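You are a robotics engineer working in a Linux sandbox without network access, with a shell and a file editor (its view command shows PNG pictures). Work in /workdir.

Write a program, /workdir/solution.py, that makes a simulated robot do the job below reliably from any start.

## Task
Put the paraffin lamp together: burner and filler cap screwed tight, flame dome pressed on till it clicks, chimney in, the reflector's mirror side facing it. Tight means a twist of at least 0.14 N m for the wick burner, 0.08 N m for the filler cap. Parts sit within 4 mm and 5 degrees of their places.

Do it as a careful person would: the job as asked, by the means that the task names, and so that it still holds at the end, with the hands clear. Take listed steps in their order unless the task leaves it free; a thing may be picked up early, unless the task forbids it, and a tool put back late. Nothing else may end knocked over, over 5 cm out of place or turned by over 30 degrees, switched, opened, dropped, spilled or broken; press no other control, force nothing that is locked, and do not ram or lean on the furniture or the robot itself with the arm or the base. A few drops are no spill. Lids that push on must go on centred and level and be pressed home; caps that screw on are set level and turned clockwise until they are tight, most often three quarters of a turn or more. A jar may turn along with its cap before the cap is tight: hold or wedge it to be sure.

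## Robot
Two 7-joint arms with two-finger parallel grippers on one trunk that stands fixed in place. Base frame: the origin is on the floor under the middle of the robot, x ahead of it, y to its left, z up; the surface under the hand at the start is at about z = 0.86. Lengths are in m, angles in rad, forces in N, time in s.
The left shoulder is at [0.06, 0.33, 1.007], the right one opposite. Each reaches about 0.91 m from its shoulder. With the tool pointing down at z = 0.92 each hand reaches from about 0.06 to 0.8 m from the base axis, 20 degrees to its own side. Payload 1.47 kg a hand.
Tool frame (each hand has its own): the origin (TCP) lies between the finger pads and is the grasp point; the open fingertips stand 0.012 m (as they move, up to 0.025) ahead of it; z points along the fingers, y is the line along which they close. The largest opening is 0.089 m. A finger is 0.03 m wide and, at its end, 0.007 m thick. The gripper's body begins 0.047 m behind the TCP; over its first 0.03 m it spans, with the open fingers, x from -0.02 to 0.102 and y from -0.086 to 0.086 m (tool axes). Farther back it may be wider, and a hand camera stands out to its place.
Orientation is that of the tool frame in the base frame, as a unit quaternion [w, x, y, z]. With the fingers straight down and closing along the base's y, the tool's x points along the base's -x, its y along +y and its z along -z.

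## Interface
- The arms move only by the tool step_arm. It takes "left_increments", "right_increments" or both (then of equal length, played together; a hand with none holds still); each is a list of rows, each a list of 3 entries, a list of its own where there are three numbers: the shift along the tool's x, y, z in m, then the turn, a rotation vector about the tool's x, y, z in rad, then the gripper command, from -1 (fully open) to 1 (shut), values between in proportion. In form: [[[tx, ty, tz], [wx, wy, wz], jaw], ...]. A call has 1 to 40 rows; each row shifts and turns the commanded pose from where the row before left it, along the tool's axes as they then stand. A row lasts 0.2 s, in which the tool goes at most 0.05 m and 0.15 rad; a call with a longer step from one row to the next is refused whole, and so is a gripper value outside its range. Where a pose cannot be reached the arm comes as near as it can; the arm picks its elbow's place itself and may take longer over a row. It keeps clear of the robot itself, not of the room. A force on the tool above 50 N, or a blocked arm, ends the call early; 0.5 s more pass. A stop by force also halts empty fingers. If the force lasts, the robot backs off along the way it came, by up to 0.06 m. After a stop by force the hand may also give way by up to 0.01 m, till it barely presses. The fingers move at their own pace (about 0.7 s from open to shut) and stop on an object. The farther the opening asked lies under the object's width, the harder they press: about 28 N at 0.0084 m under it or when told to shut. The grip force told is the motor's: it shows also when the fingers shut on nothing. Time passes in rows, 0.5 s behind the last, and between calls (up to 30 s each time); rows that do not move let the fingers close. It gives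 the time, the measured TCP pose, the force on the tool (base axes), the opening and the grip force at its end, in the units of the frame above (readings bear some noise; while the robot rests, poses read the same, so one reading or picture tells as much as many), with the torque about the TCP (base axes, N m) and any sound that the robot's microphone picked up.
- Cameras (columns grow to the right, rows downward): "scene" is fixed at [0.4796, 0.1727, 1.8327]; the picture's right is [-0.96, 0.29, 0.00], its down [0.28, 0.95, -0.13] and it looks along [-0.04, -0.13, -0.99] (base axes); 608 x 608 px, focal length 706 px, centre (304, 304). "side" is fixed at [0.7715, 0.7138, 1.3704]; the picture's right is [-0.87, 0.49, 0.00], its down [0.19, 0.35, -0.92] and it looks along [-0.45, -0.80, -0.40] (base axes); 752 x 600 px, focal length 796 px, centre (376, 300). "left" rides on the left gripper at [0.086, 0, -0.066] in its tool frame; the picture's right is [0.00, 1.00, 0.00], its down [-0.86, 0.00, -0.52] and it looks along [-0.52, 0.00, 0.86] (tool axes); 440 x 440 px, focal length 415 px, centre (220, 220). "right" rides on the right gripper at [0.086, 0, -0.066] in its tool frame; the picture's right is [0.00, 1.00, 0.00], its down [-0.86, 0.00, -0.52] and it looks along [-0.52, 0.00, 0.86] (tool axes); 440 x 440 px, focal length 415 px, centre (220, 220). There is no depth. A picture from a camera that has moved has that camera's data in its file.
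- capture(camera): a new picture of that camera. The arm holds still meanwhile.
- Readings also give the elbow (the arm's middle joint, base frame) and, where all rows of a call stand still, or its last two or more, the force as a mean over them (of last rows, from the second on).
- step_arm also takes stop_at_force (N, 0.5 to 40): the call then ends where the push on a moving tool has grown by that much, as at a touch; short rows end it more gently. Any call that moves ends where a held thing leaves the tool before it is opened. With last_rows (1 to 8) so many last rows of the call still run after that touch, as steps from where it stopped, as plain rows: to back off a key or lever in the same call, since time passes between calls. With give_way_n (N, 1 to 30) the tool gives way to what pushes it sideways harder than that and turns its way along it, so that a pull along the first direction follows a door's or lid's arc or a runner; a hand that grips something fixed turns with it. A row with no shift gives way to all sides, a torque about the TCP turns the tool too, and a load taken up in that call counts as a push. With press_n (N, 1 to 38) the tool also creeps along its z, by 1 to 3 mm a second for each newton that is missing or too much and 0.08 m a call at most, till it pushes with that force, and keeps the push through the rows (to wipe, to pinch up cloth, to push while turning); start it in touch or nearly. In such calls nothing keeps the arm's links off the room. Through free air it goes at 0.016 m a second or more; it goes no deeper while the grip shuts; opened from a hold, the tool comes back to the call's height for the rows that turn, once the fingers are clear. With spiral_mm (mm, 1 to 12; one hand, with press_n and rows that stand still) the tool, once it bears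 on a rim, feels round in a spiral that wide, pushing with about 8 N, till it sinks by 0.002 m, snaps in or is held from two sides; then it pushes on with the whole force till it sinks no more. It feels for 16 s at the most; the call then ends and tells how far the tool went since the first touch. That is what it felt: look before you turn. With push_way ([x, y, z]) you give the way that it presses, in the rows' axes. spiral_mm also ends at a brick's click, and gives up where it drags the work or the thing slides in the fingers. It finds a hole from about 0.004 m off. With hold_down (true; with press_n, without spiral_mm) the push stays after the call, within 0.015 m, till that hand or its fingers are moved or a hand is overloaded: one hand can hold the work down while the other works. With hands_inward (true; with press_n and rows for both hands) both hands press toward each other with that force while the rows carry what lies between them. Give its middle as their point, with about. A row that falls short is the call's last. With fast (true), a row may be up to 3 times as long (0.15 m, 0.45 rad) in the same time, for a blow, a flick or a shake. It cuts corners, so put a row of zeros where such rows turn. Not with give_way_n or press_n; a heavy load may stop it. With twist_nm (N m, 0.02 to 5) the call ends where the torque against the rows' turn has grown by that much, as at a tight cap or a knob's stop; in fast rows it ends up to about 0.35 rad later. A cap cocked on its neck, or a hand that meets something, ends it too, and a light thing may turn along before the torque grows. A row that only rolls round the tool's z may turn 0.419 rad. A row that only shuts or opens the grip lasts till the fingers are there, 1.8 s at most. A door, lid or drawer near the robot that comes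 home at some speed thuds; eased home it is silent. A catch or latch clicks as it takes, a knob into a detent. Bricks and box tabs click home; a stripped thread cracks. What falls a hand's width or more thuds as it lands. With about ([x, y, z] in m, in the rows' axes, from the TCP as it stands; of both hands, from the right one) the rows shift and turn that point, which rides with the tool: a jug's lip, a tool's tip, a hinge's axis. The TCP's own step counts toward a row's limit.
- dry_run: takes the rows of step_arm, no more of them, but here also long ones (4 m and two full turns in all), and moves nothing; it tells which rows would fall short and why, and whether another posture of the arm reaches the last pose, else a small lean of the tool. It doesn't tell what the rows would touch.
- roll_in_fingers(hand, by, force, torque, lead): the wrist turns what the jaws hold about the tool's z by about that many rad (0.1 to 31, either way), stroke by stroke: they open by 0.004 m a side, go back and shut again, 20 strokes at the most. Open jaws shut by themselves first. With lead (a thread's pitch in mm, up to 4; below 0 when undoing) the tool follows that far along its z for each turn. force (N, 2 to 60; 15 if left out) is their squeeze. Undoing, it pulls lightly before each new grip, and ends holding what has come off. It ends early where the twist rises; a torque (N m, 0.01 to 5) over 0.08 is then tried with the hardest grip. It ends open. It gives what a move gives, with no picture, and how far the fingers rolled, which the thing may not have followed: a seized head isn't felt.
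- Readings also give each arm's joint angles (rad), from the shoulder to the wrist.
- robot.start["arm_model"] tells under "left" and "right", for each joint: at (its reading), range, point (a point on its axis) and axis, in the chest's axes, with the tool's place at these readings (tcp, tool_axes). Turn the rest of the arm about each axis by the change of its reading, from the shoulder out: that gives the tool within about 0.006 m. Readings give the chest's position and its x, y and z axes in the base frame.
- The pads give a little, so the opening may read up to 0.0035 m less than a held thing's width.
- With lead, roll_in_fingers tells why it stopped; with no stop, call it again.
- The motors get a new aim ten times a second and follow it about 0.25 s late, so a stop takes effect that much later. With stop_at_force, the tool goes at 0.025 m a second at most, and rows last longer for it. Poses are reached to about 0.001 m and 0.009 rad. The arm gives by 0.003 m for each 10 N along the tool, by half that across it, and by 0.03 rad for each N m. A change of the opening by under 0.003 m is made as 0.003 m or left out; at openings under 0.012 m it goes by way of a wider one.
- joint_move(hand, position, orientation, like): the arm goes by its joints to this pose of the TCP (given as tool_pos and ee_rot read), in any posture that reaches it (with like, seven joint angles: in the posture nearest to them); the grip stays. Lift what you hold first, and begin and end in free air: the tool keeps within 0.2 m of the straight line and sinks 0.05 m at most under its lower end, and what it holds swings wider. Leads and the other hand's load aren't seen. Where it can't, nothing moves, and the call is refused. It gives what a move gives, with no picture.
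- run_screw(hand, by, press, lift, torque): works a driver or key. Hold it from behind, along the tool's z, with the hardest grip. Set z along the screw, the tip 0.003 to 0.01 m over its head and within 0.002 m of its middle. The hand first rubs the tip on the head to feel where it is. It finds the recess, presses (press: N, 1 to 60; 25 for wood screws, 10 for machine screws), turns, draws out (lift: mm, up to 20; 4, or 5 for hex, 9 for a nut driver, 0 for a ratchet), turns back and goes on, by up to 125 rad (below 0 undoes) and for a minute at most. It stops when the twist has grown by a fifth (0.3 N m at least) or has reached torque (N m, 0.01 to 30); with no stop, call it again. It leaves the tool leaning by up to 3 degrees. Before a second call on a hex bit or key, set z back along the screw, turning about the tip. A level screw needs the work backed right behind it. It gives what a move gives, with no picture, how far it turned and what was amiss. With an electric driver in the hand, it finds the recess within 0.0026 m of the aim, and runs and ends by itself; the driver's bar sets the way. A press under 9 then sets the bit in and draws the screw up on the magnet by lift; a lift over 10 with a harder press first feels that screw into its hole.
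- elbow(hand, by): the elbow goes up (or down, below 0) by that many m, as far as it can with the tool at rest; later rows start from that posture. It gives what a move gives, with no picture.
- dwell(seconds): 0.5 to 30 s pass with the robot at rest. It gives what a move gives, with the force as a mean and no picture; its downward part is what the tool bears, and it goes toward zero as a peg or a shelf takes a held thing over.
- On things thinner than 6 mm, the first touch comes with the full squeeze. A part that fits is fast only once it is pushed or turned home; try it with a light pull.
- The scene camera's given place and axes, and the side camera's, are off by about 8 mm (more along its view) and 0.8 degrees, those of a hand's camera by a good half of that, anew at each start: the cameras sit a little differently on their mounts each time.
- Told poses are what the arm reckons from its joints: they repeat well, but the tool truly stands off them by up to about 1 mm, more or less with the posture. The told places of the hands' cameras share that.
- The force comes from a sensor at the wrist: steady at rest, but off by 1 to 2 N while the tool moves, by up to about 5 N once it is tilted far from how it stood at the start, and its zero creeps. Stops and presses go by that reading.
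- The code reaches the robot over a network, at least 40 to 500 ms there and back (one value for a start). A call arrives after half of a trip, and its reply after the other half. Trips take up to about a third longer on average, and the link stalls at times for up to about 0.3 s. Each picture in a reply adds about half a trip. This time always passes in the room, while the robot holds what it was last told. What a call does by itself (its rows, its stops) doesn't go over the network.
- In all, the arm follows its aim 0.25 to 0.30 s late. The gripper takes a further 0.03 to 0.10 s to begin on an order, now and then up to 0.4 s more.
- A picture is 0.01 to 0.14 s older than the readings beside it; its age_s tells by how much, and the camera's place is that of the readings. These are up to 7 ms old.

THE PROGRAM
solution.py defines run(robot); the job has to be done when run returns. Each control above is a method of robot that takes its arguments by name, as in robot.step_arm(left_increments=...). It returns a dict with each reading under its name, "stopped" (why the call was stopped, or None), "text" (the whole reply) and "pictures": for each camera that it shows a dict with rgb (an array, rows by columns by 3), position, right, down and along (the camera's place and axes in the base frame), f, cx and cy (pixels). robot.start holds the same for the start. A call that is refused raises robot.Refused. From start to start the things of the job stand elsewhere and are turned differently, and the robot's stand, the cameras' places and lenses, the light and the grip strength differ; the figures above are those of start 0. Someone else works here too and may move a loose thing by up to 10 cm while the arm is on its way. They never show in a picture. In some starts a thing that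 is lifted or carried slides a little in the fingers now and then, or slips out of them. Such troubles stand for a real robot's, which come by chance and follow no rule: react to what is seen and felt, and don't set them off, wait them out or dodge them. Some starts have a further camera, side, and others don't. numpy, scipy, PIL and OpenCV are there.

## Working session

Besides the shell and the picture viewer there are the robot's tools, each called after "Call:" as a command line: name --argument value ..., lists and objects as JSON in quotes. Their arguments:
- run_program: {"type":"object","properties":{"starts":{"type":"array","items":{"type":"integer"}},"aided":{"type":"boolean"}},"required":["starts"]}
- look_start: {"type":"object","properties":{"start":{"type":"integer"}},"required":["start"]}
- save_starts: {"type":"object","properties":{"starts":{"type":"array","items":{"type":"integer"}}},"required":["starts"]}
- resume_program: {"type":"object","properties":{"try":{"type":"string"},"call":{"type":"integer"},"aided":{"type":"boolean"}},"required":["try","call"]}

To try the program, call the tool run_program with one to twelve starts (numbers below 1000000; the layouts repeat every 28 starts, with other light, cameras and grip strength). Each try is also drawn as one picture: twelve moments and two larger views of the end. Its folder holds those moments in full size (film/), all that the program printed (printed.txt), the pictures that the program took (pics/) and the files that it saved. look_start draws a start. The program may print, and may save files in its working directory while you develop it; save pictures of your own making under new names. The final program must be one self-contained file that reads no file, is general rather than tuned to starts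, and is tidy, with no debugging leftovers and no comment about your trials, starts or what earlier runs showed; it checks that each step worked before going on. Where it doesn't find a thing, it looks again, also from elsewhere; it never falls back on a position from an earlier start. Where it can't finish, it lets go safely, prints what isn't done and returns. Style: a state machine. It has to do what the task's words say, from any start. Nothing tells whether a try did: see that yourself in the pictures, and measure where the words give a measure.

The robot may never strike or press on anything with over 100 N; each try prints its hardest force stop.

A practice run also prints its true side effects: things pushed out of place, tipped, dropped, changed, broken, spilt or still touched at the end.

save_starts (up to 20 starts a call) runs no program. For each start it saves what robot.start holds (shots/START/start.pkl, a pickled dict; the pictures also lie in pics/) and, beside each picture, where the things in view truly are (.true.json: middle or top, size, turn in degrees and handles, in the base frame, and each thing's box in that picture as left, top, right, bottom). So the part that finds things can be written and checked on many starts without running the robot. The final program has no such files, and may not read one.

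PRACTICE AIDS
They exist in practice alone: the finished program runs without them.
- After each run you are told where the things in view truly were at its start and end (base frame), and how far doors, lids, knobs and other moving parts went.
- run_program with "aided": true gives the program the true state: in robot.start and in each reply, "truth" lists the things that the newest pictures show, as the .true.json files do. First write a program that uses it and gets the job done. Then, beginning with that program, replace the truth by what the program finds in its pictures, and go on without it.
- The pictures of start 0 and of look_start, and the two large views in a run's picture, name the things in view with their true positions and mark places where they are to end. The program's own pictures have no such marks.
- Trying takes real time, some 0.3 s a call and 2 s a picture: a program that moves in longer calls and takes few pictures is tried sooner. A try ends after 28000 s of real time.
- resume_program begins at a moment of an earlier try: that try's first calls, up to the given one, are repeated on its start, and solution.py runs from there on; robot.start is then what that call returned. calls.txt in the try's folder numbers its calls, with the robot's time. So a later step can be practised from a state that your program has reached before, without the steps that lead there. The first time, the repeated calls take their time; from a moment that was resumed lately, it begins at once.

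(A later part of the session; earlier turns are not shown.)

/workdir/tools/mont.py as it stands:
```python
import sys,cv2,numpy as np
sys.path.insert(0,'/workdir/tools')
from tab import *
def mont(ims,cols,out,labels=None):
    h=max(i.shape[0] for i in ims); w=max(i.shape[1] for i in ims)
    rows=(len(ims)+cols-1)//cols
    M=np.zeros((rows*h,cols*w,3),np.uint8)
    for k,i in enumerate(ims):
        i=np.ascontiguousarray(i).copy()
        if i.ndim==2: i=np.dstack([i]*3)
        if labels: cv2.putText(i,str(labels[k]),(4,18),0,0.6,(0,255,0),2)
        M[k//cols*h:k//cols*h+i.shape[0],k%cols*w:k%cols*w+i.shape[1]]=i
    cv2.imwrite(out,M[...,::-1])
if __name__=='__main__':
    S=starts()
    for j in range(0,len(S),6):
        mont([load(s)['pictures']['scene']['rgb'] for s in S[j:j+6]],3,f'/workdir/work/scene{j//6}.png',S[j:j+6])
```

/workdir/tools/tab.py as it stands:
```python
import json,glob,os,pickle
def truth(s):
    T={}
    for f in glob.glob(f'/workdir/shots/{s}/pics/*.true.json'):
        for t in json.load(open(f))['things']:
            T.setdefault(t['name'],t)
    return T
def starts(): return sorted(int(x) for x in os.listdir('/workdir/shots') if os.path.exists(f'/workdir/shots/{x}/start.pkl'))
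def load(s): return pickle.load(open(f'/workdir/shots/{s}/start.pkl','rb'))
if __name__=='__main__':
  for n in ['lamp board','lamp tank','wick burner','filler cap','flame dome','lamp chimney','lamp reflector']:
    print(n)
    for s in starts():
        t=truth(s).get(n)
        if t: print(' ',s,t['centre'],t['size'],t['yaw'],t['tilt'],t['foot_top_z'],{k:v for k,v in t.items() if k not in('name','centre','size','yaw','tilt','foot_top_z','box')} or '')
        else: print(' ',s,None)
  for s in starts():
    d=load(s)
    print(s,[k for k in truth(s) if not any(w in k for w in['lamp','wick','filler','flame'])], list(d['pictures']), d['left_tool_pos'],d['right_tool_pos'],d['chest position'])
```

```bash
cd /workdir; cat src/40_vision.py src/45_search.py
```

```text
# --------------------------------------------------------------------------
# Vision: fitting the edges of known shapes to pictures
# --------------------------------------------------------------------------

class Estimate:
    """A pose that a fit may change: shifts and turns in the pivot's frame, each with its spread."""

    def __init__(self, sigma, base=np.eye(4), pivot=np.eye(4)):
        self.sigma, self.base, self.pivot = np.array(sigma, float), base, pivot
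        self.change = np.zeros(6)

    @property
    def frame(self):
        return self.pivot @ shift(self.change[:3])

    @property
    def pose(self):
        return self.frame @ turn(self.change[3:]) @ inv(self.pivot) @ self.base


def sample(image, pixels):
    pixels = pixels.astype(np.float32)
    return cv2.remap(image, pixels[..., 0], pixels[..., 1], cv2.INTER_LINEAR, borderMode=cv2.BORDER_REPLICATE)


class View:
    """A picture, its camera, and the robot's parts that stood in its way."""
    OPPONENT = np.array([[0.33, 0.8, 0.4], [0.33, -0.8, 0.4], [0.33, 0.0, -0.8]], np.float32)

    def __init__(self, picture, mount, hands=(), balls=np.zeros((0, 4))):
        self.rgb, self.mount, self.hands, self.balls = picture["rgb"], mount, hands, balls
        left, _, right = np.linalg.svd(np.column_stack([picture[key] for key in ("right", "down", "along")]))
        self.told = shift(picture["position"])
        self.told[:3, :3] = left @ right
        self.slack = Estimate([0.5 * MM] * 3 + [0.001] * 3, pivot=shift(picture["position"]))
        self.focal, self.middle = picture["f"], np.array([picture["cx"], picture["cy"]]) - 0.5
        self.tones = cv2.GaussianBlur(self.rgb.astype(np.float32) @ self.OPPONENT, (0, 0), 0.7)
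        self.grains = {}
        self.update()

    def update(self):
        self.pose = self.slack.pose @ self.told @ self.mount.pose
        self.eye = self.pose[:3, 3]

    def project(self, points):
        local = (points - self.eye) @ self.pose[:3, :3]
        return self.middle + self.focal * local[..., :2] / np.maximum(local[..., 2:], 1e-3)

    def shows(self, pixels, border=3):
        return ((pixels > border) & (pixels < np.array(self.rgb.shape[1::-1]) - 1 - border)).all(-1)

    def pixel_size(self, point):
        return norm(point - self.eye) / self.focal

    def ground(self, pixels, height):
        """Where the pixels' rays meet a level plane."""
        pixels = np.atleast_2d(pixels)
        rays = np.c_[(pixels - self.middle) / self.focal, np.ones(len(pixels))] @ self.pose[:3, :3].T
        return self.eye + rays * (height - self.eye[2]) / rays[:, 2:]

    def hidden(self, points, others=()):
        hidden = behind_balls(points, self.eye, self.balls)
        for hand, pose in self.hands:
            hidden |= hand.hides(points, self.eye, pose, margin=1 * MM)
        for thing in others:
            hidden |= thing.hides(points, self.eye)
        return hidden

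    def grain(self, blur):
        """At each pixel, how clear an edge is and which way it runs (as a doubled angle)."""
        if blur not in self.grains:
            tones = cv2.GaussianBlur(self.tones, (0, 0), blur / 3)
            dy, dx = np.gradient(tones * (1 + blur) ** 0.5, axis=(0, 1))
            tensor = np.dstack([(dx * dx - dy * dy).sum(2), 2 * (dx * dy).sum(2), (dx * dx + dy * dy).sum(2)])
            tensor = cv2.GaussianBlur(tensor, (0, 0), blur * 0.6)
            self.grains[blur] = np.pad(tensor[1:-1, 1:-1, :2] / (tensor[1:-1, 1:-1, 2:] + 60), ((1, 1), (1, 1), (0, 0)))
        return self.grains[blur]

    def normals(self, points, tangents):
        along = unit(self.project(points + 1e-4 * tangents) - self.project(points))
        return along[:, ::-1] * [1, -1]

    def match(self, points, tangents, reach):
        """The picture's edge nearest to each model point: its pixel, normal and weight."""
        pixels, normals = self.project(points), self.normals(points, tangents)
        steps = np.arange(-reach - 1, reach + 1.01, 0.5)
        lines = pixels[:, None] + steps[:, None] * normals[:, None]
        tones = sum(sample(self.tones, lines + side * normals[:, None, ::-1] * [1, -1]) for side in (-1.2, 0, 1.2)) / 3
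        slope, steps = norm(tones[:, 2:] - tones[:, :-2], axis=2), steps[2:-2]
        peaks = (slope[:, 1:-1] >= slope[:, 2:]) & (slope[:, 1:-1] > slope[:, :-2])
        merit = peaks * np.sqrt(slope[:, 1:-1]) * np.exp(-0.5 * (steps / (0.6 * reach)) ** 2)
        best = merit.argmax(1)
        before, peak, after = (slope[np.arange(len(best)), best + k] for k in range(3))
        offset = steps[best] + np.clip(0.25 * (before - after) / np.minimum(before - 2 * peak + after, -1e-6), -1, 1)
        weight = (merit.max(1) > 0) * peak ** 2 / (peak ** 2 + 25) * self.shows(pixels)
        return pixels + offset[:, None] * normals, normals, weight


def behind_balls(points, eye, balls):
    ways, offsets = unit(eye - points), balls[:, :3] - points[:, None]
    along = np.clip((offsets * ways[:, None]).sum(2), 0, norm(eye - points, axis=1)[:, None])
    return (norm(offsets - along[..., None] * ways[:, None], axis=2) < balls[:, 3]).any(1)


def visible_edges(thing, pose, view, others=()):
    """The thing's edges that this view shows, in the thing's own frame."""
    points, tangents = thing.edges(pose, view.eye, 3 * view.pixel_size(thing.centre(pose)))
    placed = carry(pose, points)
    seen = view.shows(view.project(placed))
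    seen[seen] = ~view.hidden(placed[seen], [other for other in others if other is not thing])
    return points[seen], tangents[seen]


def leverage(frame, points, gradients):
    """How residuals with these gradients change when the points shift and turn in the frame."""
    local = gradients @ frame[:3, :3]
    return np.c_[local, np.cross(carry(inv(frame), points), local)]


def fit(subjects, views, others=(), reaches=(6, 4, 3, 2), cameras=()):
    """Moves the estimates of {thing: Estimate} until the things' edges lie on the pictures' edges.

    Cameras names what else may move: the "slack" of each view, the "mount" of each camera.
    """
    unknowns = list(dict.fromkeys([*subjects.values(), *(getattr(v, c) for c in cameras for v in views)]))
    columns = {unknown: slice(6 * i, 6 * i + 6) for i, unknown in enumerate(unknowns)}
    sigma = np.concatenate([unknown.sigma for unknown in unknowns])
    for reach in reaches:
        edges = {(thing, view): visible_edges(thing, estimate.pose, view, others)
                 for thing, estimate in subjects.items() for view in views}
        for _ in range(3):
            matrix = np.eye(len(sigma))
            vector = np.concatenate([unknown.change for unknown in unknowns]) / np.maximum(sigma, 1e-9)
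            for (thing, view), (points, tangents) in edges.items():
                if len(points) < 3:
                    continue
                estimate = subjects[thing]
                pose = estimate.pose
                points, tangents = carry(pose, points), tangents @ pose[:3, :3].T
                targets, normals, weights = view.match(points, tangents, reach)
                pixels, depth = view.project(points), (points - view.eye) @ view.pose[:3, 2]
                residuals = ((pixels - targets) * normals).sum(1)
                gradients = np.c_[view.focal * normals, ((view.middle - pixels) * normals).sum(1)]
                gradients = gradients @ view.pose[:3, :3].T / depth[:, None]
                jacobian = np.zeros((len(points), len(sigma)))
                jacobian[:, columns[estimate]] = leverage(estimate.frame, points, gradients)
                for unknown, frame in ((view.slack, view.slack.frame), (view.mount, view.pose)):
                    if unknown in columns:
                        jacobian[:, columns[unknown]] = -leverage(frame, points, gradients)
                jacobian *= sigma
                weighted = jacobian.T * weights / (1 + (3 * residuals / reach) ** 2)
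                matrix += weighted @ jacobian
                vector += weighted @ residuals
            step = -sigma * np.linalg.solve(matrix, vector)
            for unknown in unknowns:
                unknown.change += step[columns[unknown]]
            for view in views:
                view.update()
def grid(radius, step, axes=np.eye(3)[:2]):
    """Offsets within a radius, in the plane of two axes."""
    line = np.arange(-(radius // step), radius // step + 1) * step
    plane = np.array(list(itertools.product(line, line)))
    return plane[norm(plane, axis=1) <= radius + step / 2] @ axes


def agreement(thing, pose, views, offsets=np.zeros((1, 3)), tolerance=0.0, others=None):
    """For each offset of the pose, how well the pictures show the thing's edges there (0 to 1)."""
    total, count = np.zeros(len(offsets)), np.zeros(len(offsets))
    for view in views:
        size = view.pixel_size(thing.centre(pose))
        blur = int(np.clip(2 ** np.round(np.log2(tolerance / size + 0.1)), 1, 8))
        if others is None:
            points, tangents = thing.edges(pose, view.eye, (2 + blur) * size)
        else:
            points, tangents = visible_edges(thing, pose, view, others)
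        if not len(points):
            continue
        points = carry(pose, points)
        x, y = view.normals(points, tangents @ pose[:3, :3].T).T
        pixels = view.project(points + offsets[:, None])
        grain, shown = sample(view.grain(blur), pixels), view.shows(pixels)
        total += (shown * (grain[..., 0] * (x * x - y * y) + grain[..., 1] * 2 * x * y)).sum(1)
        count += shown.sum(1)
    return total / (count + 10)


def locate(thing, guesses, views, others=(), keep=4):
    """The best pose near any of the guesses, with its agreement.

    A guess is a pose, the offsets to try, their step, and the spreads and axes for the final fit.
    """
    found = []
    for pose, offsets, step, sigma, axes in guesses:
        scores = agreement(thing, pose, views, offsets, step)
        found.append((scores.max(), shift(offsets[scores.argmax()]) @ pose, sigma, axes))
    fitted = []
    for _, pose, sigma, axes in sorted(found, key=lambda entry: -entry[0])[:keep]:
        estimate = Estimate(sigma, pose, shift(thing.centre(pose) - axes[:3, 3]) @ axes)
        fit({thing: estimate}, views, others)
        fitted.append((agreement(thing, estimate.pose, views, others=others)[0], estimate.pose))
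    return max(fitted, key=lambda entry: entry[0])
```

```bash
cd /workdir; cat src/50_rig.py; cat work/dev.py
```

```text
# --------------------------------------------------------------------------
# Moving the arms
# --------------------------------------------------------------------------

Load = namedtuple("Load", "part grasp")
Move = namedtuple("Move", "cost path joints")


class Rig:
    """The robot's controls and readings, and the room that its arms have."""
    PARKED = {hand: np.array([-1.05 * side, -0.55, 0, 1.65, 0, 2.1, 0]) for hand, side in zip(HANDS, (1, -1))}
    TRAVEL_MARGIN = 0.025

    def __init__(self, robot, bench):
        self.robot, self.bench, self.reading = robot, bench, robot.start
        chest = np.array(robot.start["chest position"])
        self.arms = {hand: Arm(robot.start["arm_model"][hand], chest) for hand in HANDS}
        self.posts = [(np.array([-0.03, 0.0]), 0.06, 2.0)] + [(arm.shoulder[:2], 0.09, 1.08) for arm in self.arms.values()]
        self.aim = {hand: self.tool(hand) for hand in HANDS}
        self.jaws = {hand: OPENING for hand in HANDS}
        self.load = {hand: None for hand in HANDS}
        self.sounds, self.settled = [], True
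        self.random = np.random.default_rng(0)

    # Readings

    def tool(self, hand):
        w, x, y, z = self.reading[f"{hand}_ee_rot"]
        return shift(self.reading[f"{hand}_tool_pos"]) @ turn(Rotation.from_quat([x, y, z, w]).as_rotvec())

    def joints(self, hand):
        return np.array(self.reading[f"{hand}_joint angles"])

    def width(self, hand):
        return self.reading[f"{hand}_gripper_width"]

    def force(self, hand):
        return np.array(self.reading[f"{hand}_wrist_force"])

    def torque(self, hand):
        return np.array(self.reading[f"{hand}_wrist_torque"])

    def balls(self, hand):
        return np.c_[self.arms[hand].balls(self.joints(hand))[0], Arm.RADII]

    def call(self, control, **arguments):
        """Runs a control that moves or waits; tells why it was stopped, if it was."""
        self.reading = getattr(self.robot, control)(**arguments)
        self.settled = control == "dwell"
        if self.reading.get("heard"):
            self.sounds.append(str(self.reading["heard"]))
        for hand, load in self.load.items():
            if load and self.width(hand) < max(load.grasp.width - 0.012, 0.3 * load.grasp.width):
                self.load[hand], self.aim[hand] = None, self.tool(hand)
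                raise Trouble(f"the {load.part.name} slipped out")
        return self.reading["stopped"]

    def settle(self):
        if not self.settled:
            self.call("dwell", seconds=0.5)

    # Room

    def room(self, hand, points, skip, within, alone):
        """Distances from points to all that this arm must not touch; alone leaves the other arm out."""
        result = self.bench.distance(points, skip, within)
        for place, radius, top in self.posts:
            if norm(place - self.arms[hand].shoulder[:2]) > 0:
                result = np.minimum(result, post_distance(points, place, radius, top))
        if not alone:
            other = OTHER[hand]
            balls = self.balls(other)
            squares = (points ** 2).sum(-1)[..., None] + (balls[:, :3] ** 2).sum(1) - 2 * points @ balls[:, :3].T
            result = np.minimum(result, (np.sqrt(np.abs(squares)) - balls[:, 3]).min(-1) - 0.02)
            result = np.minimum(result, Gripper.at(self.width(other)).distance(points, self.tool(other), within + 0.02) - 0.02)
            if self.load[other]:
                part, grasp = self.load[other]
                result = np.minimum(result, part.distance(points, self.tool(other) @ inv(grasp.pose)) - 0.02)
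        return result

    def hand_room(self, hand, tools, width, load=None, skip=(), alone=False):
        gripper = Gripper.at(width)
        points, pads = gripper.points, gripper.pads
        if load:
            points = np.vstack([points, carry(inv(load.grasp.pose), load.part.points)])
            pads = np.pad(pads, (0, len(load.part.points)))
        result = (tools[:, 2, :3] @ points.T - pads).min(1) + tools[:, 2, 3] - TABLE
        above = np.flatnonzero(result > -0.01)
        for batch in np.array_split(above, len(above) // 200 + 1) if len(above) else ():
            result[batch] = (self.room(hand, carry(tools[batch], points), skip, 0.05, alone) - pads).min(1)
        return result

    def arm_room(self, hand, joints, skip=(), alone=False):
        arm = self.arms[hand]
        centres, tools = arm.balls(joints), arm.forward(joints)[0]
        result = (self.room(hand, centres, skip, 0.14, alone) - Arm.RADII).min(1)
        front = carry(tools, np.array([[0, 0, -0.01], [0, 0, -0.08], [0.07, 0, -0.08], [0, 0, -0.17]]))
        to_upper_arm = (norm(front[:, :, None] - centres[:, None, :4], axis=-1) - Arm.RADII[:4]).min((1, 2))
        to_base = post_distance(front, arm.shoulder[:2], 0.09, 1.08).min(1)
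        return np.minimum(result, np.minimum(to_upper_arm, to_base) - 0.06)

    def moves(self, hand, paths, width, skip=(), alone=False, margin=1.5 * MM, seeds=None):
        """For each path (straight steps through a few tool poses) the easiest Move, or None."""
        arm, count = self.arms[hand], paths.shape[1]
        spare = np.full(len(paths), 0.05)
        for k in np.roll(np.arange(count), 2):
            open_paths = np.flatnonzero(spare >= margin)
            spare[open_paths] = np.minimum(spare[open_paths], self.hand_room(hand, paths[open_paths, k], width, None, skip, alone))
        owners = np.flatnonzero(spare >= margin)
        starts = arm.seeds(paths[owners, 0]) if seeds is None else np.tile(seeds, (len(owners), 1, 1))
        owners, joints = np.repeat(owners, starts.shape[1]), starts.reshape(-1, 1, 7)
        costs = 1.5 * np.exp(-(spare[owners] - margin) / 0.005)
        for k in range(count):
            if not len(owners):
                break
            step, good = arm.solve(paths[owners, k], joints[:, -1], 8 if k else 24)
            good &= (np.abs(step - joints[:, -1]).max(1) < 0.7) | (k == 0)
            owners, costs, joints = owners[good], costs[good], np.concatenate([joints, step[:, None]], 1)[good]
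            if len(owners):
                room = self.arm_room(hand, joints[:, -1], skip, alone)
                costs += (arm.strain(joints[:, -1]) + np.exp(-np.maximum(room, 0) / 0.02)) / count
                good = room > max(margin, 0.005)
                owners, costs, joints = owners[good], costs[good], joints[good]
        result = [None] * len(paths)
        for i in np.argsort(-costs):
            result[owners[i]] = Move(costs[i], paths[owners[i]], joints[i, 1:])
        return result

    # Travel through free air

    def route(self, hand, goal):
        """Postures that lead clear of everything to the goal: a lazily checked road map."""
        arm, start = self.arms[hand], self.joints(hand)

        def room(joints):
            hands = self.hand_room(hand, arm.forward(joints)[0], self.width(hand), self.load[hand])
            return np.minimum(hands, self.arm_room(hand, joints))

        def is_free(joints):
            ramps = at_ends + 0.12 * arm.length(joints[:, None] - ends)
            return room(joints) >= np.minimum(ramps.min(1), self.TRAVEL_MARGIN) - 2 * MM

        def is_open(a, b):
            line = np.linspace(a, b, int(arm.length(b - a) / 0.008) + 3)[1:-1]
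            return all(is_free(line[k::4]).all() for k in (2, 0, 1, 3) if len(line) > k)

        ends = np.array([start, goal])
        at_ends = room(ends)
        if is_open(start, goal):
            return [goal]
        for count in (60, 150, 300):
            shares = np.clip(self.random.uniform(-0.4, 1.4, (count, 1)), 0, 1)
            noise = self.random.normal([0, -0.5, 0, 0, 0, 0.3, 0], 1, (count, 7)) * self.random.uniform(0.05, count / 150, (count, 1))
            nodes = np.clip(start + shares * (goal - start) + noise, Arm.LOW, Arm.HIGH)
            nodes = np.vstack([ends, nodes[is_free(nodes)]])
            lengths, checked = arm.length(nodes[:, None] - nodes) + 0.15, set()
            lengths[0, 1] = lengths[1, 0] = np.inf
            for _ in range(count):
                total, before = dijkstra(lengths, indices=1, return_predecessors=True)
                if np.isinf(total[0]):
                    break
                chain = [0]
                while chain[-1] != 1:
                    chain.append(before[chain[-1]])
                for a, b in zip(chain, chain[1:]):
                    if (a, b) not in checked and not is_open(nodes[a], nodes[b]):
                        lengths[a, b] = lengths[b, a] = np.inf
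                        break
                    checked.add((a, b))
                else:
                    return nodes[chain[1:]]
        raise Trouble(f"no clear way for the {hand} arm")

    def travel(self, hand, goal):
        for posture in self.route(hand, goal):
            self.hop(hand, self.joints(hand), posture)

    def hop(self, hand, start, goal, splits=3):
        """One straight move of the joints, in halves if it bulges too much for the robot's liking."""
        tools = self.arms[hand].forward(np.linspace(start, goal, 9))[0]
        places = tools[:, :3, 3]
        bulge = norm(places - np.linspace(places[0], places[-1], 9), axis=1).max()
        sag = places[[0, -1], 2].min() - places[:, 2].min()
        if not splits or (bulge < 0.1 and sag < 0.03 and np.abs(goal - start).max() < 2.5):
            try:
                stopped = self.call("joint_move", hand=hand, position=places[-1].tolist(), like=goal.tolist(),
                                    orientation=np.roll(Rotation.from_matrix(tools[-1, :3, :3]).as_quat(), 1).tolist())
            except self.robot.Refused as refusal:
                if not splits:
                    raise Trouble(f"the {hand} arm refused a move") from refusal
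            else:
                self.aim[hand] = self.tool(hand) if stopped else tools[-1]
                if stopped:
                    raise Trouble(f"the {hand} arm was stopped: {stopped}")
                return
        self.hop(hand, start, (start + goal) / 2, splits - 1)
        self.hop(hand, (start + goal) / 2, goal, splits - 1)

    def is_parked(self, hand):
        return np.abs(self.joints(hand) - self.PARKED[hand]).max() < 0.4

    def park(self, hand):
        if not self.is_parked(hand):
            self.travel(hand, self.PARKED[hand])

    # Straight moves and the fingers

    def rows(self, hand, rows, **options):
        """Runs rows of (shift, turn, opening); tells why they were stopped, if they were."""
        goal, increments = self.aim[hand], []
        for offset, vector, opening in rows:
            goal = goal @ shift(offset) @ turn(vector)
            increments.append([[*map(float, offset)], [*map(float, vector)], float(1 - 2 * opening / OPENING)])
        self.jaws[hand] = rows[-1][2]
        stopped = self.call("step_arm", **{f"{hand}_increments": increments}, **options)
        self.aim[hand] = self.tool(hand) if stopped else goal
        return stopped

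    def slide(self, hand, goal, stride=0.012, guard=None):
        """Goes straight to a pose. With a guard (N) it tells whether a touch ended the move."""
        start = self.aim[hand]
        span = max(norm(goal[:3, 3] - start[:3, 3]) / stride, norm(rotation_vector(inv(start) @ goal)) / 0.06)
        poses = [between(start, goal, share) for share in np.linspace(0, 1, min(int(span), 39) + 2)]
        steps = [inv(a) @ b for a, b in zip(poses, poses[1:])]
        rows = [(step[:3, 3], rotation_vector(step), self.jaws[hand]) for step in steps]
        stopped = self.rows(hand, rows, **({"stop_at_force": guard} if guard else {}))
        if not guard and (stopped or norm(self.tool(hand)[:3, 3] - goal[:3, 3]) > 0.008):
            raise Trouble(f"the {hand} hand did not get through: {stopped}")
        return bool(stopped)

    def grip(self, hand, opening):
        opening = float(np.clip(opening, 0, OPENING))
        if abs(opening - self.jaws[hand]) > 0.5 * MM:
            self.rows(hand, [(np.zeros(3), np.zeros(3), opening)])


def post_distance(points, place, radius, top):
    aside = np.hypot(points[..., 0] - place[0], points[..., 1] - place[1]) - radius
    return np.hypot(np.maximum(aside, 0), np.maximum(points[..., 2] - top, 0)) + np.minimum(aside, 0) * (points[..., 2] < top)
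import sys,pickle,glob,time; sys.path.insert(0,'/workdir/tools')
from mont import *
def src(*pre):
    return ''.join(open(f).read()+'\n\n' for f in sorted(glob.glob('/workdir/src/*.py')) if not pre or f.split('/')[-1][:2] in pre)
def overlay(view,items,c=None,half=None,out=600,others=(),raw=False):
    G=sys.modules['__main__'].__dict__
    uv=[view.project(G['carry'](p,G['visible_edges'](t,p,view,others)[0])) for t,p in items]
    if c is None:
        a=view.project(G['carry'](items[0][1],items[0][0].points)); c=(a.min(0)+a.max(0))/2; half=half or np.ptp(a,axis=0).max()*0.6+5
    sc=out/2/half; A=np.array([[sc,0,-(c[0]-half)*sc],[0,sc,-(c[1]-half)*sc]],float)
    im=cv2.warpAffine(view.rgb,A,(out,out),flags=cv2.INTER_CUBIC)
    if not raw:
        for u in np.vstack(uv)*sc+A[:,2]: cv2.circle(im,tuple(u.round().astype(int)),1,(0,255,255),-1)
    return im
```

```bash
cd /workdir/work; cat ../tools/mont.py; cat > t.py <<'E'
from dev import *
import numpy as np
np.set_printoptions(precision=3,suppress=True,linewidth=150)
for s in (0,1,5):
    d=load(s)
    for h in ('left','right'):
        m=d['arm_model'][h]
        print(s,h,list(m.keys()))
        for k,v in m.items(): print(k); print(np.array(v))
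    if s==0: print(d.keys())
    if s==1: break
E
python t.py
```

```text
import sys,cv2,numpy as np
sys.path.insert(0,'/workdir/tools')
from tab import *
def mont(ims,cols,out,labels=None):
    h=max(i.shape[0] for i in ims); w=max(i.shape[1] for i in ims)
    rows=(len(ims)+cols-1)//cols
    M=np.zeros((rows*h,cols*w,3),np.uint8)
    for k,i in enumerate(ims):
        i=np.ascontiguousarray(i).copy()
        if i.ndim==2: i=np.dstack([i]*3)
        if labels: cv2.putText(i,str(labels[k]),(4,18),0,0.6,(0,255,0),2)
        M[k//cols*h:k//cols*h+i.shape[0],k%cols*w:k%cols*w+i.shape[1]]=i
    cv2.imwrite(out,M[...,::-1])
if __name__=='__main__':
    S=starts()
    for j in range(0,len(S),6):
        mont([load(s)['pictures']['scene']['rgb'] for s in S[j:j+6]],3,f'/workdir/work/scene{j//6}.png',S[j:j+6])
0 left ['at', 'range', 'point', 'axis', 'slides', 'tcp', 'tool_axes']
at
[ 0.953 -0.41  -0.309  1.721 -0.126  1.811 -2.504]
range
[[-3.054  3.054]
 [-2.025  2.059]
 [-3.054  3.054]
 [-0.052  3.159]
 [-3.054  3.054]
 [-1.658  3.107]
 [-3.054  3.054]]
point
[[ 0.06   0.33   0.   ]
 [ 0.06   0.33   0.   ]
 [-0.008  0.425  0.269]
 [ 0.032  0.397  0.289]
 [ 0.29   0.218  0.445]
 [ 0.29   0.218  0.445]
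 [ 0.351  0.172  0.348]]
axis
[[ 0.     0.    -1.   ]
 [ 0.815  0.58   0.   ]
 [ 0.231 -0.325 -0.917]
 [ 0.615  0.779 -0.121]
 [-0.78   0.579 -0.238]
 [ 0.596  0.803  0.001]
 [-0.    -0.001  1.   ]]
slides
[False False False False False False False]
tcp
[0.351 0.172 0.198]
tool_axes
[[-1.     0.001 -0.   ]
 [ 0.001  1.     0.001]
 [ 0.     0.001 -1.   ]]
0 right ['at', 'range', 'point', 'axis', 'slides', 'tcp', 'tool_axes']
at
[ 1.074 -0.467 -0.393  1.935 -0.173  1.642 -2.434]
range
[[-3.054  3.054]
 [-2.025  2.059]
 [-3.054  3.054]
 [-0.052  3.159]
 [-3.054  3.054]
 [-1.658  3.107]
 [-3.054  3.054]]
point
[[ 0.06  -0.33   0.   ]
 [ 0.06  -0.33   0.   ]
 [-0.003 -0.446  0.262]
 [ 0.035 -0.417  0.283]
 [ 0.3   -0.209  0.384]
 [ 0.3   -0.209  0.384]
 [ 0.357 -0.16   0.287]]
axis
[[ 0.     0.     1.   ]
 [-0.879  0.476  0.   ]
 [-0.214 -0.396  0.893]
 [-0.65   0.741  0.172]
 [ 0.758  0.648  0.071]
 [-0.65   0.76  -0.   ]
 [ 0.    -0.    -1.   ]]
slides
[False False False False False False False]
tcp
[ 0.357 -0.16   0.137]
tool_axes
[[-1. -0.  0.]
 [-0.  1. -0.]
 [ 0. -0. -1.]]
dict_keys(['stopped', 'text', 'time_s', 'left_tool_pos', 'left_ee_rot', 'left_wrist_force', 'left_wrist_torque', 'left_gripper_width', 'left_gripper_force', 'left_joint angles', 'left_elbow', 'right_tool_pos', 'right_ee_rot', 'right_wrist_force', 'right_wrist_torque', 'right_gripper_width', 'right_gripper_force', 'right_joint angles', 'right_elbow', 'chest position', 'chest axes', 'pictures', 'arm_model'])
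1 left ['at', 'range', 'point', 'axis', 'slides', 'tcp', 'tool_axes']
at
[ 0.939 -0.473 -0.308  1.992 -0.136  1.602 -2.482]
range
[[-3.054  3.054]
 [-2.025  2.059]
 [-3.054  3.054]
 [-0.052  3.159]
 [-3.054  3.054]
 [-1.658  3.107]
 [-3.054  3.054]]
point
[[ 0.06   0.33   0.   ]
 [ 0.06   0.33   0.   ]
 [-0.019  0.438  0.261]
 [ 0.02   0.411  0.284]
 [ 0.296  0.212  0.371]
 [ 0.296  0.212  0.371]
 [ 0.356  0.165  0.274]]
axis
[[ 0.     0.    -1.   ]
 [ 0.807  0.591  0.   ]
 [ 0.269 -0.368 -0.89 ]
 [ 0.61   0.781 -0.138]
 [-0.79   0.612 -0.032]
 [ 0.612  0.791 -0.002]
 [ 0.001  0.002  1.   ]]
slides
[False False False False False False False]
tcp
[0.355 0.165 0.124]
tool_axes
[[-1.    -0.001  0.001]
 [-0.001  1.    -0.002]
 [-0.001 -0.002 -1.   ]]
1 right ['at', 'range', 'point', 'axis', 'slides', 'tcp', 'tool_axes']
at
[ 1.169 -0.516 -0.445  1.848 -0.218  1.764 -2.41 ]
range
[[-3.054  3.054]
 [-2.025  2.059]
 [-3.054  3.054]
 [-0.052  3.159]
 [-3.054  3.054]
 [-1.658  3.107]
 [-3.054  3.054]]
point
[[ 0.06  -0.33   0.   ]
 [ 0.06  -0.33   0.   ]
 [ 0.003 -0.463  0.255]
 [ 0.04  -0.434  0.278]
 [ 0.29  -0.231  0.418]
 [ 0.29  -0.231  0.418]
 [ 0.347 -0.18   0.321]]
axis
[[ 0.     0.     1.   ]
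 [-0.92   0.391  0.   ]
 [-0.193 -0.455  0.87 ]
 [-0.684  0.697  0.212]
 [ 0.729  0.657  0.191]
 [-0.67   0.743  0.001]
 [-0.001  0.    -1.   ]]
slides
[False False False False False False False]
tcp
[ 0.347 -0.18   0.171]
tool_axes
[[-1.    -0.002  0.001]
 [-0.002  1.     0.   ]
 [-0.001  0.    -1.   ]]
```

```bash
cd /workdir; cat solution.py; cat work/p2.py work/p5.py | head -150; ls shots
```

```text
import numpy as np, pickle, time
from scipy.spatial.transform import Rotation as Rot
def q2R(q): return Rot.from_quat([q[1],q[2],q[3],q[0]]).as_matrix()
def R2q(R):
    x,y,z,w=Rot.from_matrix(R).as_quat(); return [float(w),float(x),float(y),float(z)]
def Rz(a): return Rot.from_rotvec([0,0,a]).as_matrix()
def Ry(a): return Rot.from_rotvec([0,a,0]).as_matrix()
def Rx(a): return Rot.from_rotvec([a,0,0]).as_matrix()
DOWN=np.diag([-1.,1,-1])
CAMP=np.array([0.086,0,-0.066]); CAMA=np.array([-0.5176,0,0.8556])
class A:
    def __init__(s,robot):
        s.r=robot; s.last=robot.start; s.jaw={'left':-1,'right':-1}; s.log=[]
    def pose(s,h): return np.array(s.last[h+'_tool_pos']),q2R(s.last[h+'_ee_rot'])
    def note(s,o,tag):
        s.last=o
        print(tag,'t',o['time_s'],'stopped',o['stopped'],'pics',list(o.get('pictures',{})))
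        return o
    def rows(s,h,p,R,ds=0.04,da=0.13):
        p0,R0=s.pose(h)
        w=Rot.from_matrix(R0.T@R).as_rotvec()
        n=int(max(1,np.ceil(np.linalg.norm(p-p0)/ds),np.ceil(np.linalg.norm(w)/da)))
        rows=[]
        for i in range(n):
            Ri=R0@Rot.from_rotvec(w*i/n).as_matrix()
            rows.append([(Ri.T@(p-p0)/n).tolist(),(w/n).tolist(),s.jaw[h]])
        return rows
    def go(s,h,p,R,ds=0.04,da=0.13,**k):
        rows=s.rows(h,np.array(p),R,ds,da)
        for i in range(0,len(rows),40):
            o=s.note(s.r.step_arm(**{h+'_increments':rows[i:i+40]},**k),'go '+h)
            if o['stopped']: break
        p1,R1=s.pose(h)
        print('   err',np.round((p1-p)*1000,1),np.round(Rot.from_matrix(R1.T@R).as_rotvec(),4),o[h+'_joint angles'],'F',o[h+'_wrist_force'])
        return o
    def grip(s,h,j):
        s.jaw[h]=j
        o=s.note(s.r.step_arm(**{h+'_increments':[[[0,0,0],[0,0,0],j]]}),'grip')
        print('   w',o[h+'_gripper_width'],o[h+'_gripper_force']); return o
    def cap(s,c,tag=''):
        o=s.r.capture(camera=c)
        s.log.append(dict(tag=tag,cam=c,pic=o['pictures'][c],truth=o.get('truth'),read={k:v for k,v in s.last.items() if k not in('pictures','truth')})); return o
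    def look(s,h,t,d,R,tag=''):
        p=np.array(t)-R@CAMA*d-R@CAMP
        s.go(h,p,R); return s.cap(h,tag)
    def save(s,n='log.pkl'): pickle.dump(s.log,open(n,'wb'))
class Kin:
    def __init__(s,model,chest):
        s.q0=np.array(model['at']); s.lo,s.hi=np.array(model['range']).T
        s.p=np.array(model['point'])+chest; s.a=np.array(model['axis']); s.a/=np.linalg.norm(s.a,axis=1)[:,None]
        s.tcp=np.array(model['tcp'])+chest
        u,_,v=np.linalg.svd(np.array(model['tool_axes']).T); s.R0=u@v
        s.K=np.array([[[0,-z,y],[z,0,-x],[-y,x,0]] for x,y,z in s.a]); s.K2=s.K@s.K
    def fk(s,q):
        q=np.atleast_2d(q); d=q-s.q0; n=len(q)
        R=np.broadcast_to(np.eye(3),(n,3,3)); t=np.zeros((n,3)); P=np.empty((n,7,3)); A=np.empty((n,7,3))
        for i in range(7):
            P[:,i]=R@s.p[i]+t; A[:,i]=R@s.a[i]
            R=R@(np.eye(3)+np.sin(d[:,i,None,None])*s.K[i]+(1-np.cos(d[:,i,None,None]))*s.K2[i])
            t=P[:,i]-R@s.p[i]
        return R@s.tcp+t,R@s.R0,P,A
    def ik(s,p,R,q,it=60,m=0.12):
        q=np.array(np.atleast_2d(q),float)
        for _ in range(it):
            pp,RR,P,A=s.fk(q)
            e=np.hstack([p-pp,0.3*Rot.from_matrix(R@RR.transpose(0,2,1)).as_rotvec()])
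            J=np.concatenate([np.cross(A,pp[:,None]-P),0.3*A],2).transpose(0,2,1)
            dq=(J.transpose(0,2,1)@np.linalg.solve(J@J.transpose(0,2,1)+2e-4*np.eye(6),e[...,None]))[...,0]
            dq*=np.minimum(1,0.5/(np.abs(dq).max(1)+1e-9))[:,None]
            q=np.clip(q+dq,s.lo+m,s.hi-m)
        return q,np.linalg.norm(e,axis=1)
class B(A):
    def __init__(s,robot):
        super().__init__(robot)
        s.kin={h:Kin(robot.start['arm_model'][h],np.array(robot.start['chest position'])) for h in('left','right')}
    def q(s,h): return np.array(s.last[h+'_joint angles'])
    def solve(s,h,p,R):
        k=s.kin[h]; rng=np.random.default_rng(0)
        seeds=np.vstack([s.q(h),s.q(h)+rng.normal(0,0.8,(40,7)),rng.uniform(k.lo,k.hi,(80,7))])
        q,e=k.ik(np.array(p),R,seeds); q=q[e<1e-3]
        if not len(q): return None
        P=k.fk(q)[2]
        c=np.linalg.norm(q-s.q(h),axis=1)*0.1-3*P[:,3,2]+2*(np.abs(q)>2.75).any(1)
        return q[c.argmin()]
    def jm(s,h,p,R):
        q=s.solve(h,p,R)
        if q is None: print('NO IK',p); return None
        try: o=s.note(s.r.joint_move(hand=h,position=list(map(float,p)),orientation=R2q(R),like=q.tolist()),'jm')
        except s.r.Refused as e: print('REFUSED',e); return None
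        p1,R1=s.pose(h)
        print('   err',np.round((p1-p)*1000,1),np.round(Rot.from_matrix(R1.T@R).as_rotvec(),4),'dq',np.round(s.q(h)-q,3),'q',s.q(h))
        return o
    def jlook(s,h,t,d,R,tag=''):
        p=np.array(t)-R@CAMA*d-R@CAMP
        if s.jm(h,p,R): return s.cap(h,tag)
def toolR(z,x):
    z=np.array(z,float); z/=np.linalg.norm(z); x=np.array(x,float); x-=z*(x@z); x/=np.linalg.norm(x)
    return np.column_stack([x,np.cross(z,x),z])
def camR(along,up=(0,0,1)):
    "tool orientation whose camera looks along the given way with tool +x towards up"
    return toolR(along,up)@Ry(0.544)
def tipz(w): return 0.012+np.sqrt(0.055**2-(w/2-0.0089)**2)-0.042
def jaw(w): return float(np.clip(1-2*w/0.0888,-1,1))
def brief(o,h): print('   ',{k:o[k] for k in o if k not in('text','pictures','truth') and (k.startswith(h) and 'joint' not in k and 'elbow' not in k or not k.startswith(('left','right','chest')))})
def tr(a,name):
    for c in('scene','side'):
        o=a.r.capture(camera=c)
        for t in o['truth']:
            if t['name']==name: print('   TRUTH',t); return t
class C(B):
    def __init__(s,robot):
        super().__init__(robot); s.aim={h:s.pose(h) for h in s.jaw}; s.data=[]
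    def note(s,o,tag):
        s.last=o; return o
    def jm(s,h,p,R):
        o=super().jm(h,p,R)
        if o: s.aim[h]=(np.array(p,float),R)
        return o
    def rows(s,h,p,R,ds=0.04,da=0.13):
        p0,R0=s.aim[h]
        w=Rot.from_matrix(R0.T@R).as_rotvec()
        n=int(max(1,np.ceil(np.linalg.norm(p-p0)/ds),np.ceil(np.linalg.norm(w)/da)))
        return [[((R0@Rot.from_rotvec(w*i/n).as_matrix()).T@(p-p0)/n).tolist(),(w/n).tolist(),s.jaw[h]] for i in range(n)]
    def go(s,h,p,R,ds=0.04,da=0.13,v=0,**k):
        p=np.array(p,float); rows=s.rows(h,p,R,ds,da)
        for i in range(0,len(rows),40):
            s.last=o=s.r.step_arm(**{h+'_increments':rows[i:i+40]},**k)
            if o['stopped']: break
        s.aim[h]=s.pose(h) if o['stopped'] else (p,R)
        p1,R1=s.pose(h); e=(p1-s.aim[h][0])*1000
        s.data.append(dict(h=h,aim=s.aim[h],o={k:x for k,x in o.items() if k not in('pictures','truth')}))
        extra={k:x for k,x in o.items() if not k.startswith(('left','right','chest','stop','text','truth','pictures','time'))}
        if v or o['stopped'] or np.abs(e[:2]).max()>4 or extra: print('  >',o['time_s'],(o['stopped'] or '')[-90:],np.round(p1,4),'e',e.round(1),'j7',s.q(h)[6],'F',o[h+'_wrist_force'],'T',o[h+'_wrist_torque'],o[h+'_gripper_width'],extra or '')
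        return o
    def grip(s,h,j):
        s.jaw[h]=j; s.last=o=s.r.step_arm(**{h+'_increments':[[[0,0,0],[0,0,0],j]]}); return o
    def fine(s,h,p,R):
        s.go(h,p,R); s.last=s.r.dwell(seconds=0.5)
    def save(s): super().save(); pickle.dump(s.data,open('data.pkl','wb'))
def tr(a,name,c='scene'):
    for c in(c,'right','left','side'):
        for t in a.r.capture(camera=c)['truth']:
            if t['name']==name: print('   TRUTH',name,t['centre'],t['yaw'],t['tilt'],t['foot_top_z']); return t
Z=np.array([0,0,1.])
def axis_xy(t):
    c=np.array(t['centre'][:2])
    if t['name']=='wick burner': y=np.radians(t['yaw']-90); c-=0.0025*np.array([np.cos(y),np.sin(y)])
    return c
def pick(a,h,name,w,zt,Rg):
    for k in range(3):
        t=tr(a,name); g=np.r_[axis_xy(t),t['foot_top_z'][0]+zt]-Rg[:,2]*tipz(w)
        a.jaw[h]=jaw(min(0.088,w+0.025))
        a.jm(h,g+Z*0.12,Rg); a.go(h,g+Z*0.05,Rg)
        if np.allclose(tr(a,name,h)['centre'],t['centre'],atol=0.002):
            a.go(h,g,Rg,ds=0.015); o=a.grip(h,1); print('width',o[h+'_gripper_width'])
            a.go(h,np.r_[g[:2],max(1.06,g[2]+0.13)],Rg)
            if a.last[h+'_gripper_width']>0.01: return
    raise SystemExit
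def run(robot):
    a=C(robot); h='right'; t0=time.time()
    a.jm('left',[0.3,0.4,1.25],DOWN)
    for name,w,zt,dest,zd in(('wick burner',0.058,0.030,[0,0],0.95),('filler cap',0.027,0.007,[0,-0.058],0.95),('flame dome',0.033,0.016,[0,0],0.99)):
        Rg=Rz(0. if w>0.03 else -1.57)@DOWN
        pick(a,h,name,w,zt,Rg)
        t=tr(a,'lamp tank'); tank=np.array(t['centre'])
        d=np.r_[tank[:2]+Rz(np.radians(t['yaw']+90))[:2,:2]@dest,zd+tipz(w)+zt]
        a.go(h,np.r_[d[:2],1.06],Rg); a.go(h,d,Rg,ds=0.02)
        o=a.go(h,d-[0,0,0.04],Rg,ds=0.004,stop_at_force=4); print('foot z',a.pose(h)[0][2]-tipz(w)-zt)
        tr(a,name); p=np.r_[d[:2],a.pose(h)[0][2]]
        if name=='flame dome':
            a.go(h,p-Z*0.006,Rg,v=1); a.go(h,a.pose(h)[0],Rg); a.grip(h,jaw(w+0.008)); tr(a,name)
            a.go(h,p+Z*0.03,Rg); a.grip(h,jaw(0.008)); a.go(h,p-Z*0.01,Rg,ds=0.004,stop_at_force=4); p=np.r_[d[:2],a.pose(h)[0][2]]
            for k in range(1,9):
                o=a.go(h,p-Z*0.004*k,Rg,ds=0.002,v=1)
                if o['right_wrist_force'][2]>36: break
            a.go(h,a.pose(h)[0],Rg); tr(a,name)
        else:
          span=(0.3,-3.7) if w>0.04 else (-1.07,-2.07); total=0; done=False; jo=jaw(w+0.007); S=span[0]-span[1]
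          a.grip(h,jo); a.go(h,p,Rz(span[0])@DOWN,da=0.4)
          O=[0,0,0]; n=int(np.ceil(S/0.4)); lead=0.002/6.283*S
          for stroke in range(30):
            if total<15.5:
                rows=[[O,O,1],[[0,0,0.005],O,1]]+[[[0,0,lead/n],[0,0,S/n],1]]*n+[[[0,0,-0.005],O,1],[O,O,jo]]+[[O,[0,0,-S/n],jo]]*n
                a.last=o=robot.step_arm(right_increments=rows,twist_nm=0.1); total+=S; p=p-Z*lead; a.aim[h]=(p,a.aim[h][1])
                print('RUN',o['time_s'],total,o['stopped'],a.pose(h)[0],round(time.time()-t0))
                if not o['stopped']: continue
                a.aim[h]=a.pose(h); a.grip(h,jo); a.go(h,p,Rz(span[0])@DOWN,da=0.4); total=16
            tr(a,name); a.grip(h,1); tz=[]
            for y in np.arange(span[0]-0.125,span[1]-0.01,-0.125):
                p=p-Z*0.002/6.283*0.125
                o=a.go(h,p-Z*0.006,Rz(y)@DOWN,da=0.15); total+=0.125; tz.append(o['right_wrist_torque'][2])
                if np.sum(np.array(tz)>0.2)>4 or o['stopped']: done=True; break
            print('STROKE',stroke,total,tz,a.pose(h)[0],o['right_wrist_force'])
            a.go(h,p,a.aim[h][1]); a.grip(h,jo)
            if done or total>24: break
            a.go(h,p,Rz(span[0])@DOWN,da=0.4)
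        a.go(h,np.r_[d[:2],1.08],a.aim[h][1])
        tr(a,name,h); tr(a,'lamp tank',h)
    a.jm(h,[0.35,-0.35,1.15],DOWN)
    h='left'
    for name,off in(('lamp chimney',0),('lamp reflector',0),('lamp tank',0.04)):
        c=np.array(tr(a,name)['centre'])+Z*off
        for al,d in(([0.6,-0.3,-0.6],0.27),([0.3,-0.8,-0.45],0.27),([0.1,-0.1,-1],0.3),([0.9,0.1,-0.4],0.26)):
            if name=='lamp tank':
                if al[2]>-0.5: continue
                d=0.3
            a.jlook(h,c,d,camR(al,[-1,0,1]),name); a.last=robot.dwell(seconds=0.5); a.log.pop(); a.cap(h,name)
    a.save()
from dev import *
exec(src('10','20','30','40','45'))
cal=pickle.load(open('scenecal.pkl','rb'))
def sview(s):
    d=load(s); v=View(d['pictures']['scene'],Estimate([0]*6)); v.told=cal[s]; v.update(); return v
if __name__=='__main__':
  rows=[]
  for n,h in (('wick burner',.05),('filler cap',.03),('flame dome',.035),('lamp chimney',.11)):
    for s in starts():
        v=sview(s); c=np.array(truth(s)[n]['centre']); rows.append(overlay(v,[],v.project(c),h/v.pixel_size(c),out=128,raw=True) if 0 else None)
        u=v.project(c); half=h/v.pixel_size(c); sc=64/half
        rows[-1]=cv2.warpAffine(v.rgb,np.array([[sc,0,-(u[0]-half)*sc],[0,sc,-(u[1]-half)*sc]]),(128,128),flags=cv2.INTER_CUBIC)
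  mont(rows,14,'m.png',starts()*4)
from p2 import *
tank,board=make_tank(),make_board()
def logs(v):
    r,g,b=np.moveaxis(cv2.GaussianBlur(v.rgb.astype(np.float32),(0,0),.8)+6,-1,0)
    return np.dstack([np.log(r/b),np.log(g/np.sqrt(r*b)),np.log(g)])
def classes(v,tp):
    board.pose=shift(tp+[.025,0,0])
    C=logs(v); g=grid(.25,.01)+tp; on=board.distance(g)<1e-4; ref=np.median(sample(C,v.project(g[on])[None])[0],0); C=C-ref
    wood=np.median(sample(C,v.project(g[~on])[None])[0],0)
    w,gr,l=np.moveaxis(C,-1,0)
    dy,dx=np.gradient(cv2.GaussianBlur(l,(0,0),.7)); rough=np.hypot(dx,dy)
    pix=np.mgrid[:608,:608][::-1].reshape(2,-1).T
    onb=(board.distance(v.ground(pix,.872))<.002).reshape(608,608)
    table=(np.abs(w-wood[0])<.2)&(np.abs(gr-wood[1])<.035)&(rough<.06)&(l>wood[2]-.9)
    slab=onb&(np.abs(w)<.1)&(np.abs(gr)<.025)&(rough<.035)
    brass=(gr>.045)&(gr<.25)&(w>.55); pale=(np.abs(w-.05)<.25)&(np.abs(gr+.02)<.07)
    im=np.zeros((608,608,3),np.uint8); im[:]=(200,0,0); im[pale]=(0,255,255); im[brass]=(255,255,0); im[table]=(90,60,30); im[slab]=(80,80,80)
    return im
S=eval(sys.argv[1]); ims=[]
for s in S:
    ims.append(cv2.resize(classes(sview(s),np.array([*truth(s)['lamp tank']['centre'][:2],.872])),(480,480),interpolation=cv2.INTER_AREA))
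mont(ims,4,'m.png',S)
0
1
10
11
12
13
14
15
16
17
18
19
2
20
21
22
23
24
25
26
27
31
4
5
6
7
8
9
```

```bash
cd /workdir; cat work/p1.py; cat tools/tab.py; ls runs/010_start6 runs/010_start6/pics | head -70; cat shots/0/*scene*.true.json | head -c 1500
```

```text
from dev import *
exec(src('10','20','30','40','45'))
tank,board=make_tank(),make_board()
FLAT=[.01,.01,.0003,0,0,.1]
def redness(rgb):
    r,g,b=np.moveaxis(rgb.astype(np.float32),-1,0); return ((r-g>0.2*(r+g+b))&(g-b<0.25*(r-g))).astype(np.float32)
ims=[];out={}
for s in starts():
    t0=time.time(); d=load(s); T=truth(s); T['lamp board']=dict(centre=np.array(T['lamp tank']['centre'])+[.025,0,0]); v=View(d['pictures']['scene'],Estimate([.008,.008,.012,.014,.014,.014]))
    n=int(0.12/v.pixel_size(v.ground(v.middle,.92)[0])); red=cv2.blur(redness(v.rgb),(n,n))
    c=v.ground(np.array(np.unravel_index(red.argmax(),red.shape)[::-1]),.92)[0]; c[2]=.872
    sc,tank.pose=locate(tank,[(shift(c)@yaw(a),grid(.03,.003),.003,FLAT,np.eye(4)) for a in circle(36)],[v]); t1=time.time()
    sb,board.pose=locate(board,[(shift(c)@yaw(a),grid(.1,.008),.008,FLAT,np.eye(4)) for a in circle(120)],[v],[tank])
    ang=lambda P:np.degrees(np.arctan2(P[1,0],P[0,0])).round(1)
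    print(s,round(red.max(),2),round(sc,2),((tank.pose[:2,3]-T['lamp tank']['centre'][:2])*1000).round(),ang(tank.pose),round(sb,2),((board.pose[:2,3]-T['lamp board']['centre'][:2])*1000).round(),ang(board.pose),round(t1-t0,1),round(time.time()-t1,1),end=' | ')
    # move the camera so that tank and board lie at their true places
    et=Estimate([.02]*3+[0,0,.05],tank.pose); tp=shift(*T['lamp tank']['centre'][:2],.872); bp=shift(*T['lamp board']['centre'][:2],.872)
    v.slack.base=bp@inv(shift(board.pose[:3,3])@yaw(np.radians((ang(board.pose)+90)%180-90))); v.slack.sigma[:]=[.01,.01,.01,.01,.01,.01]; v.update()
    tank.pose,board.pose=tp,bp
    fit({tank:Estimate([0]*6,tp),board:Estimate([0]*6,bp)},[v],[tank,board],cameras=['slack'])
    print(agreement(tank,tp,[v],others=[]).round(2),agreement(board,bp,[v],others=[tank]).round(2))
    out[s]=v.pose
pickle.dump(out,open('scenecal.pkl','wb'))
import json,glob,os,pickle
def truth(s):
    T={}
    for f in glob.glob(f'/workdir/shots/{s}/pics/*.true.json'):
        for t in json.load(open(f))['things']:
            T.setdefault(t['name'],t)
    return T
def starts(): return sorted(int(x) for x in os.listdir('/workdir/shots') if os.path.exists(f'/workdir/shots/{x}/start.pkl'))
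def load(s): return pickle.load(open(f'/workdir/shots/{s}/start.pkl','rb'))
if __name__=='__main__':
  for n in ['lamp board','lamp tank','wick burner','filler cap','flame dome','lamp chimney','lamp reflector']:
    print(n)
    for s in starts():
        t=truth(s).get(n)
        if t: print(' ',s,t['centre'],t['size'],t['yaw'],t['tilt'],t['foot_top_z'],{k:v for k,v in t.items() if k not in('name','centre','size','yaw','tilt','foot_top_z','box')} or '')
        else: print(' ',s,None)
  for s in starts():
    d=load(s)
    print(s,[k for k in truth(s) if not any(w in k for w in['lamp','wick','filler','flame'])], list(d['pictures']), d['left_tool_pos'],d['right_tool_pos'],d['chest position'])
runs/010_start6:
calls.txt
data.pkl
film
film.png
log.pkl
pics
printed.txt
solution.py

runs/010_start6/pics:
000_left.json
000_left.png
000_right.json
000_right.png
000_scene.json
000_scene.png
000_side.json
000_side.png
002_scene.json
002_scene.png
005_right.json
005_right.png
010_scene.json
010_scene.png
015_scene.json
015_scene.png
026_scene.json
026_scene.png
062_right.json
062_right.png
063_right.json
063_right.png
064_scene.json
064_scene.png
067_right.json
067_right.png
072_scene.json
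072_scene.png
077_scene.json
077_scene.png
103_scene.json
103_scene.png
117_scene.json
117_scene.png
131_scene.json
131_scene.png
145_scene.json
145_scene.png
159_scene.json
159_scene.png
173_right.json
173_right.png
174_right.json
174_right.png
175_scene.json
175_scene.png
178_right.json
178_right.png
182_scene.json
182_scene.png
186_scene.json
186_scene.png
190_scene.json
190_scene.png
203_scene.json
203_scene.png
205_right.json
205_right.png
206_right.jsoncat: 'shots/0/*scene*.true.json': No such file or directory
```

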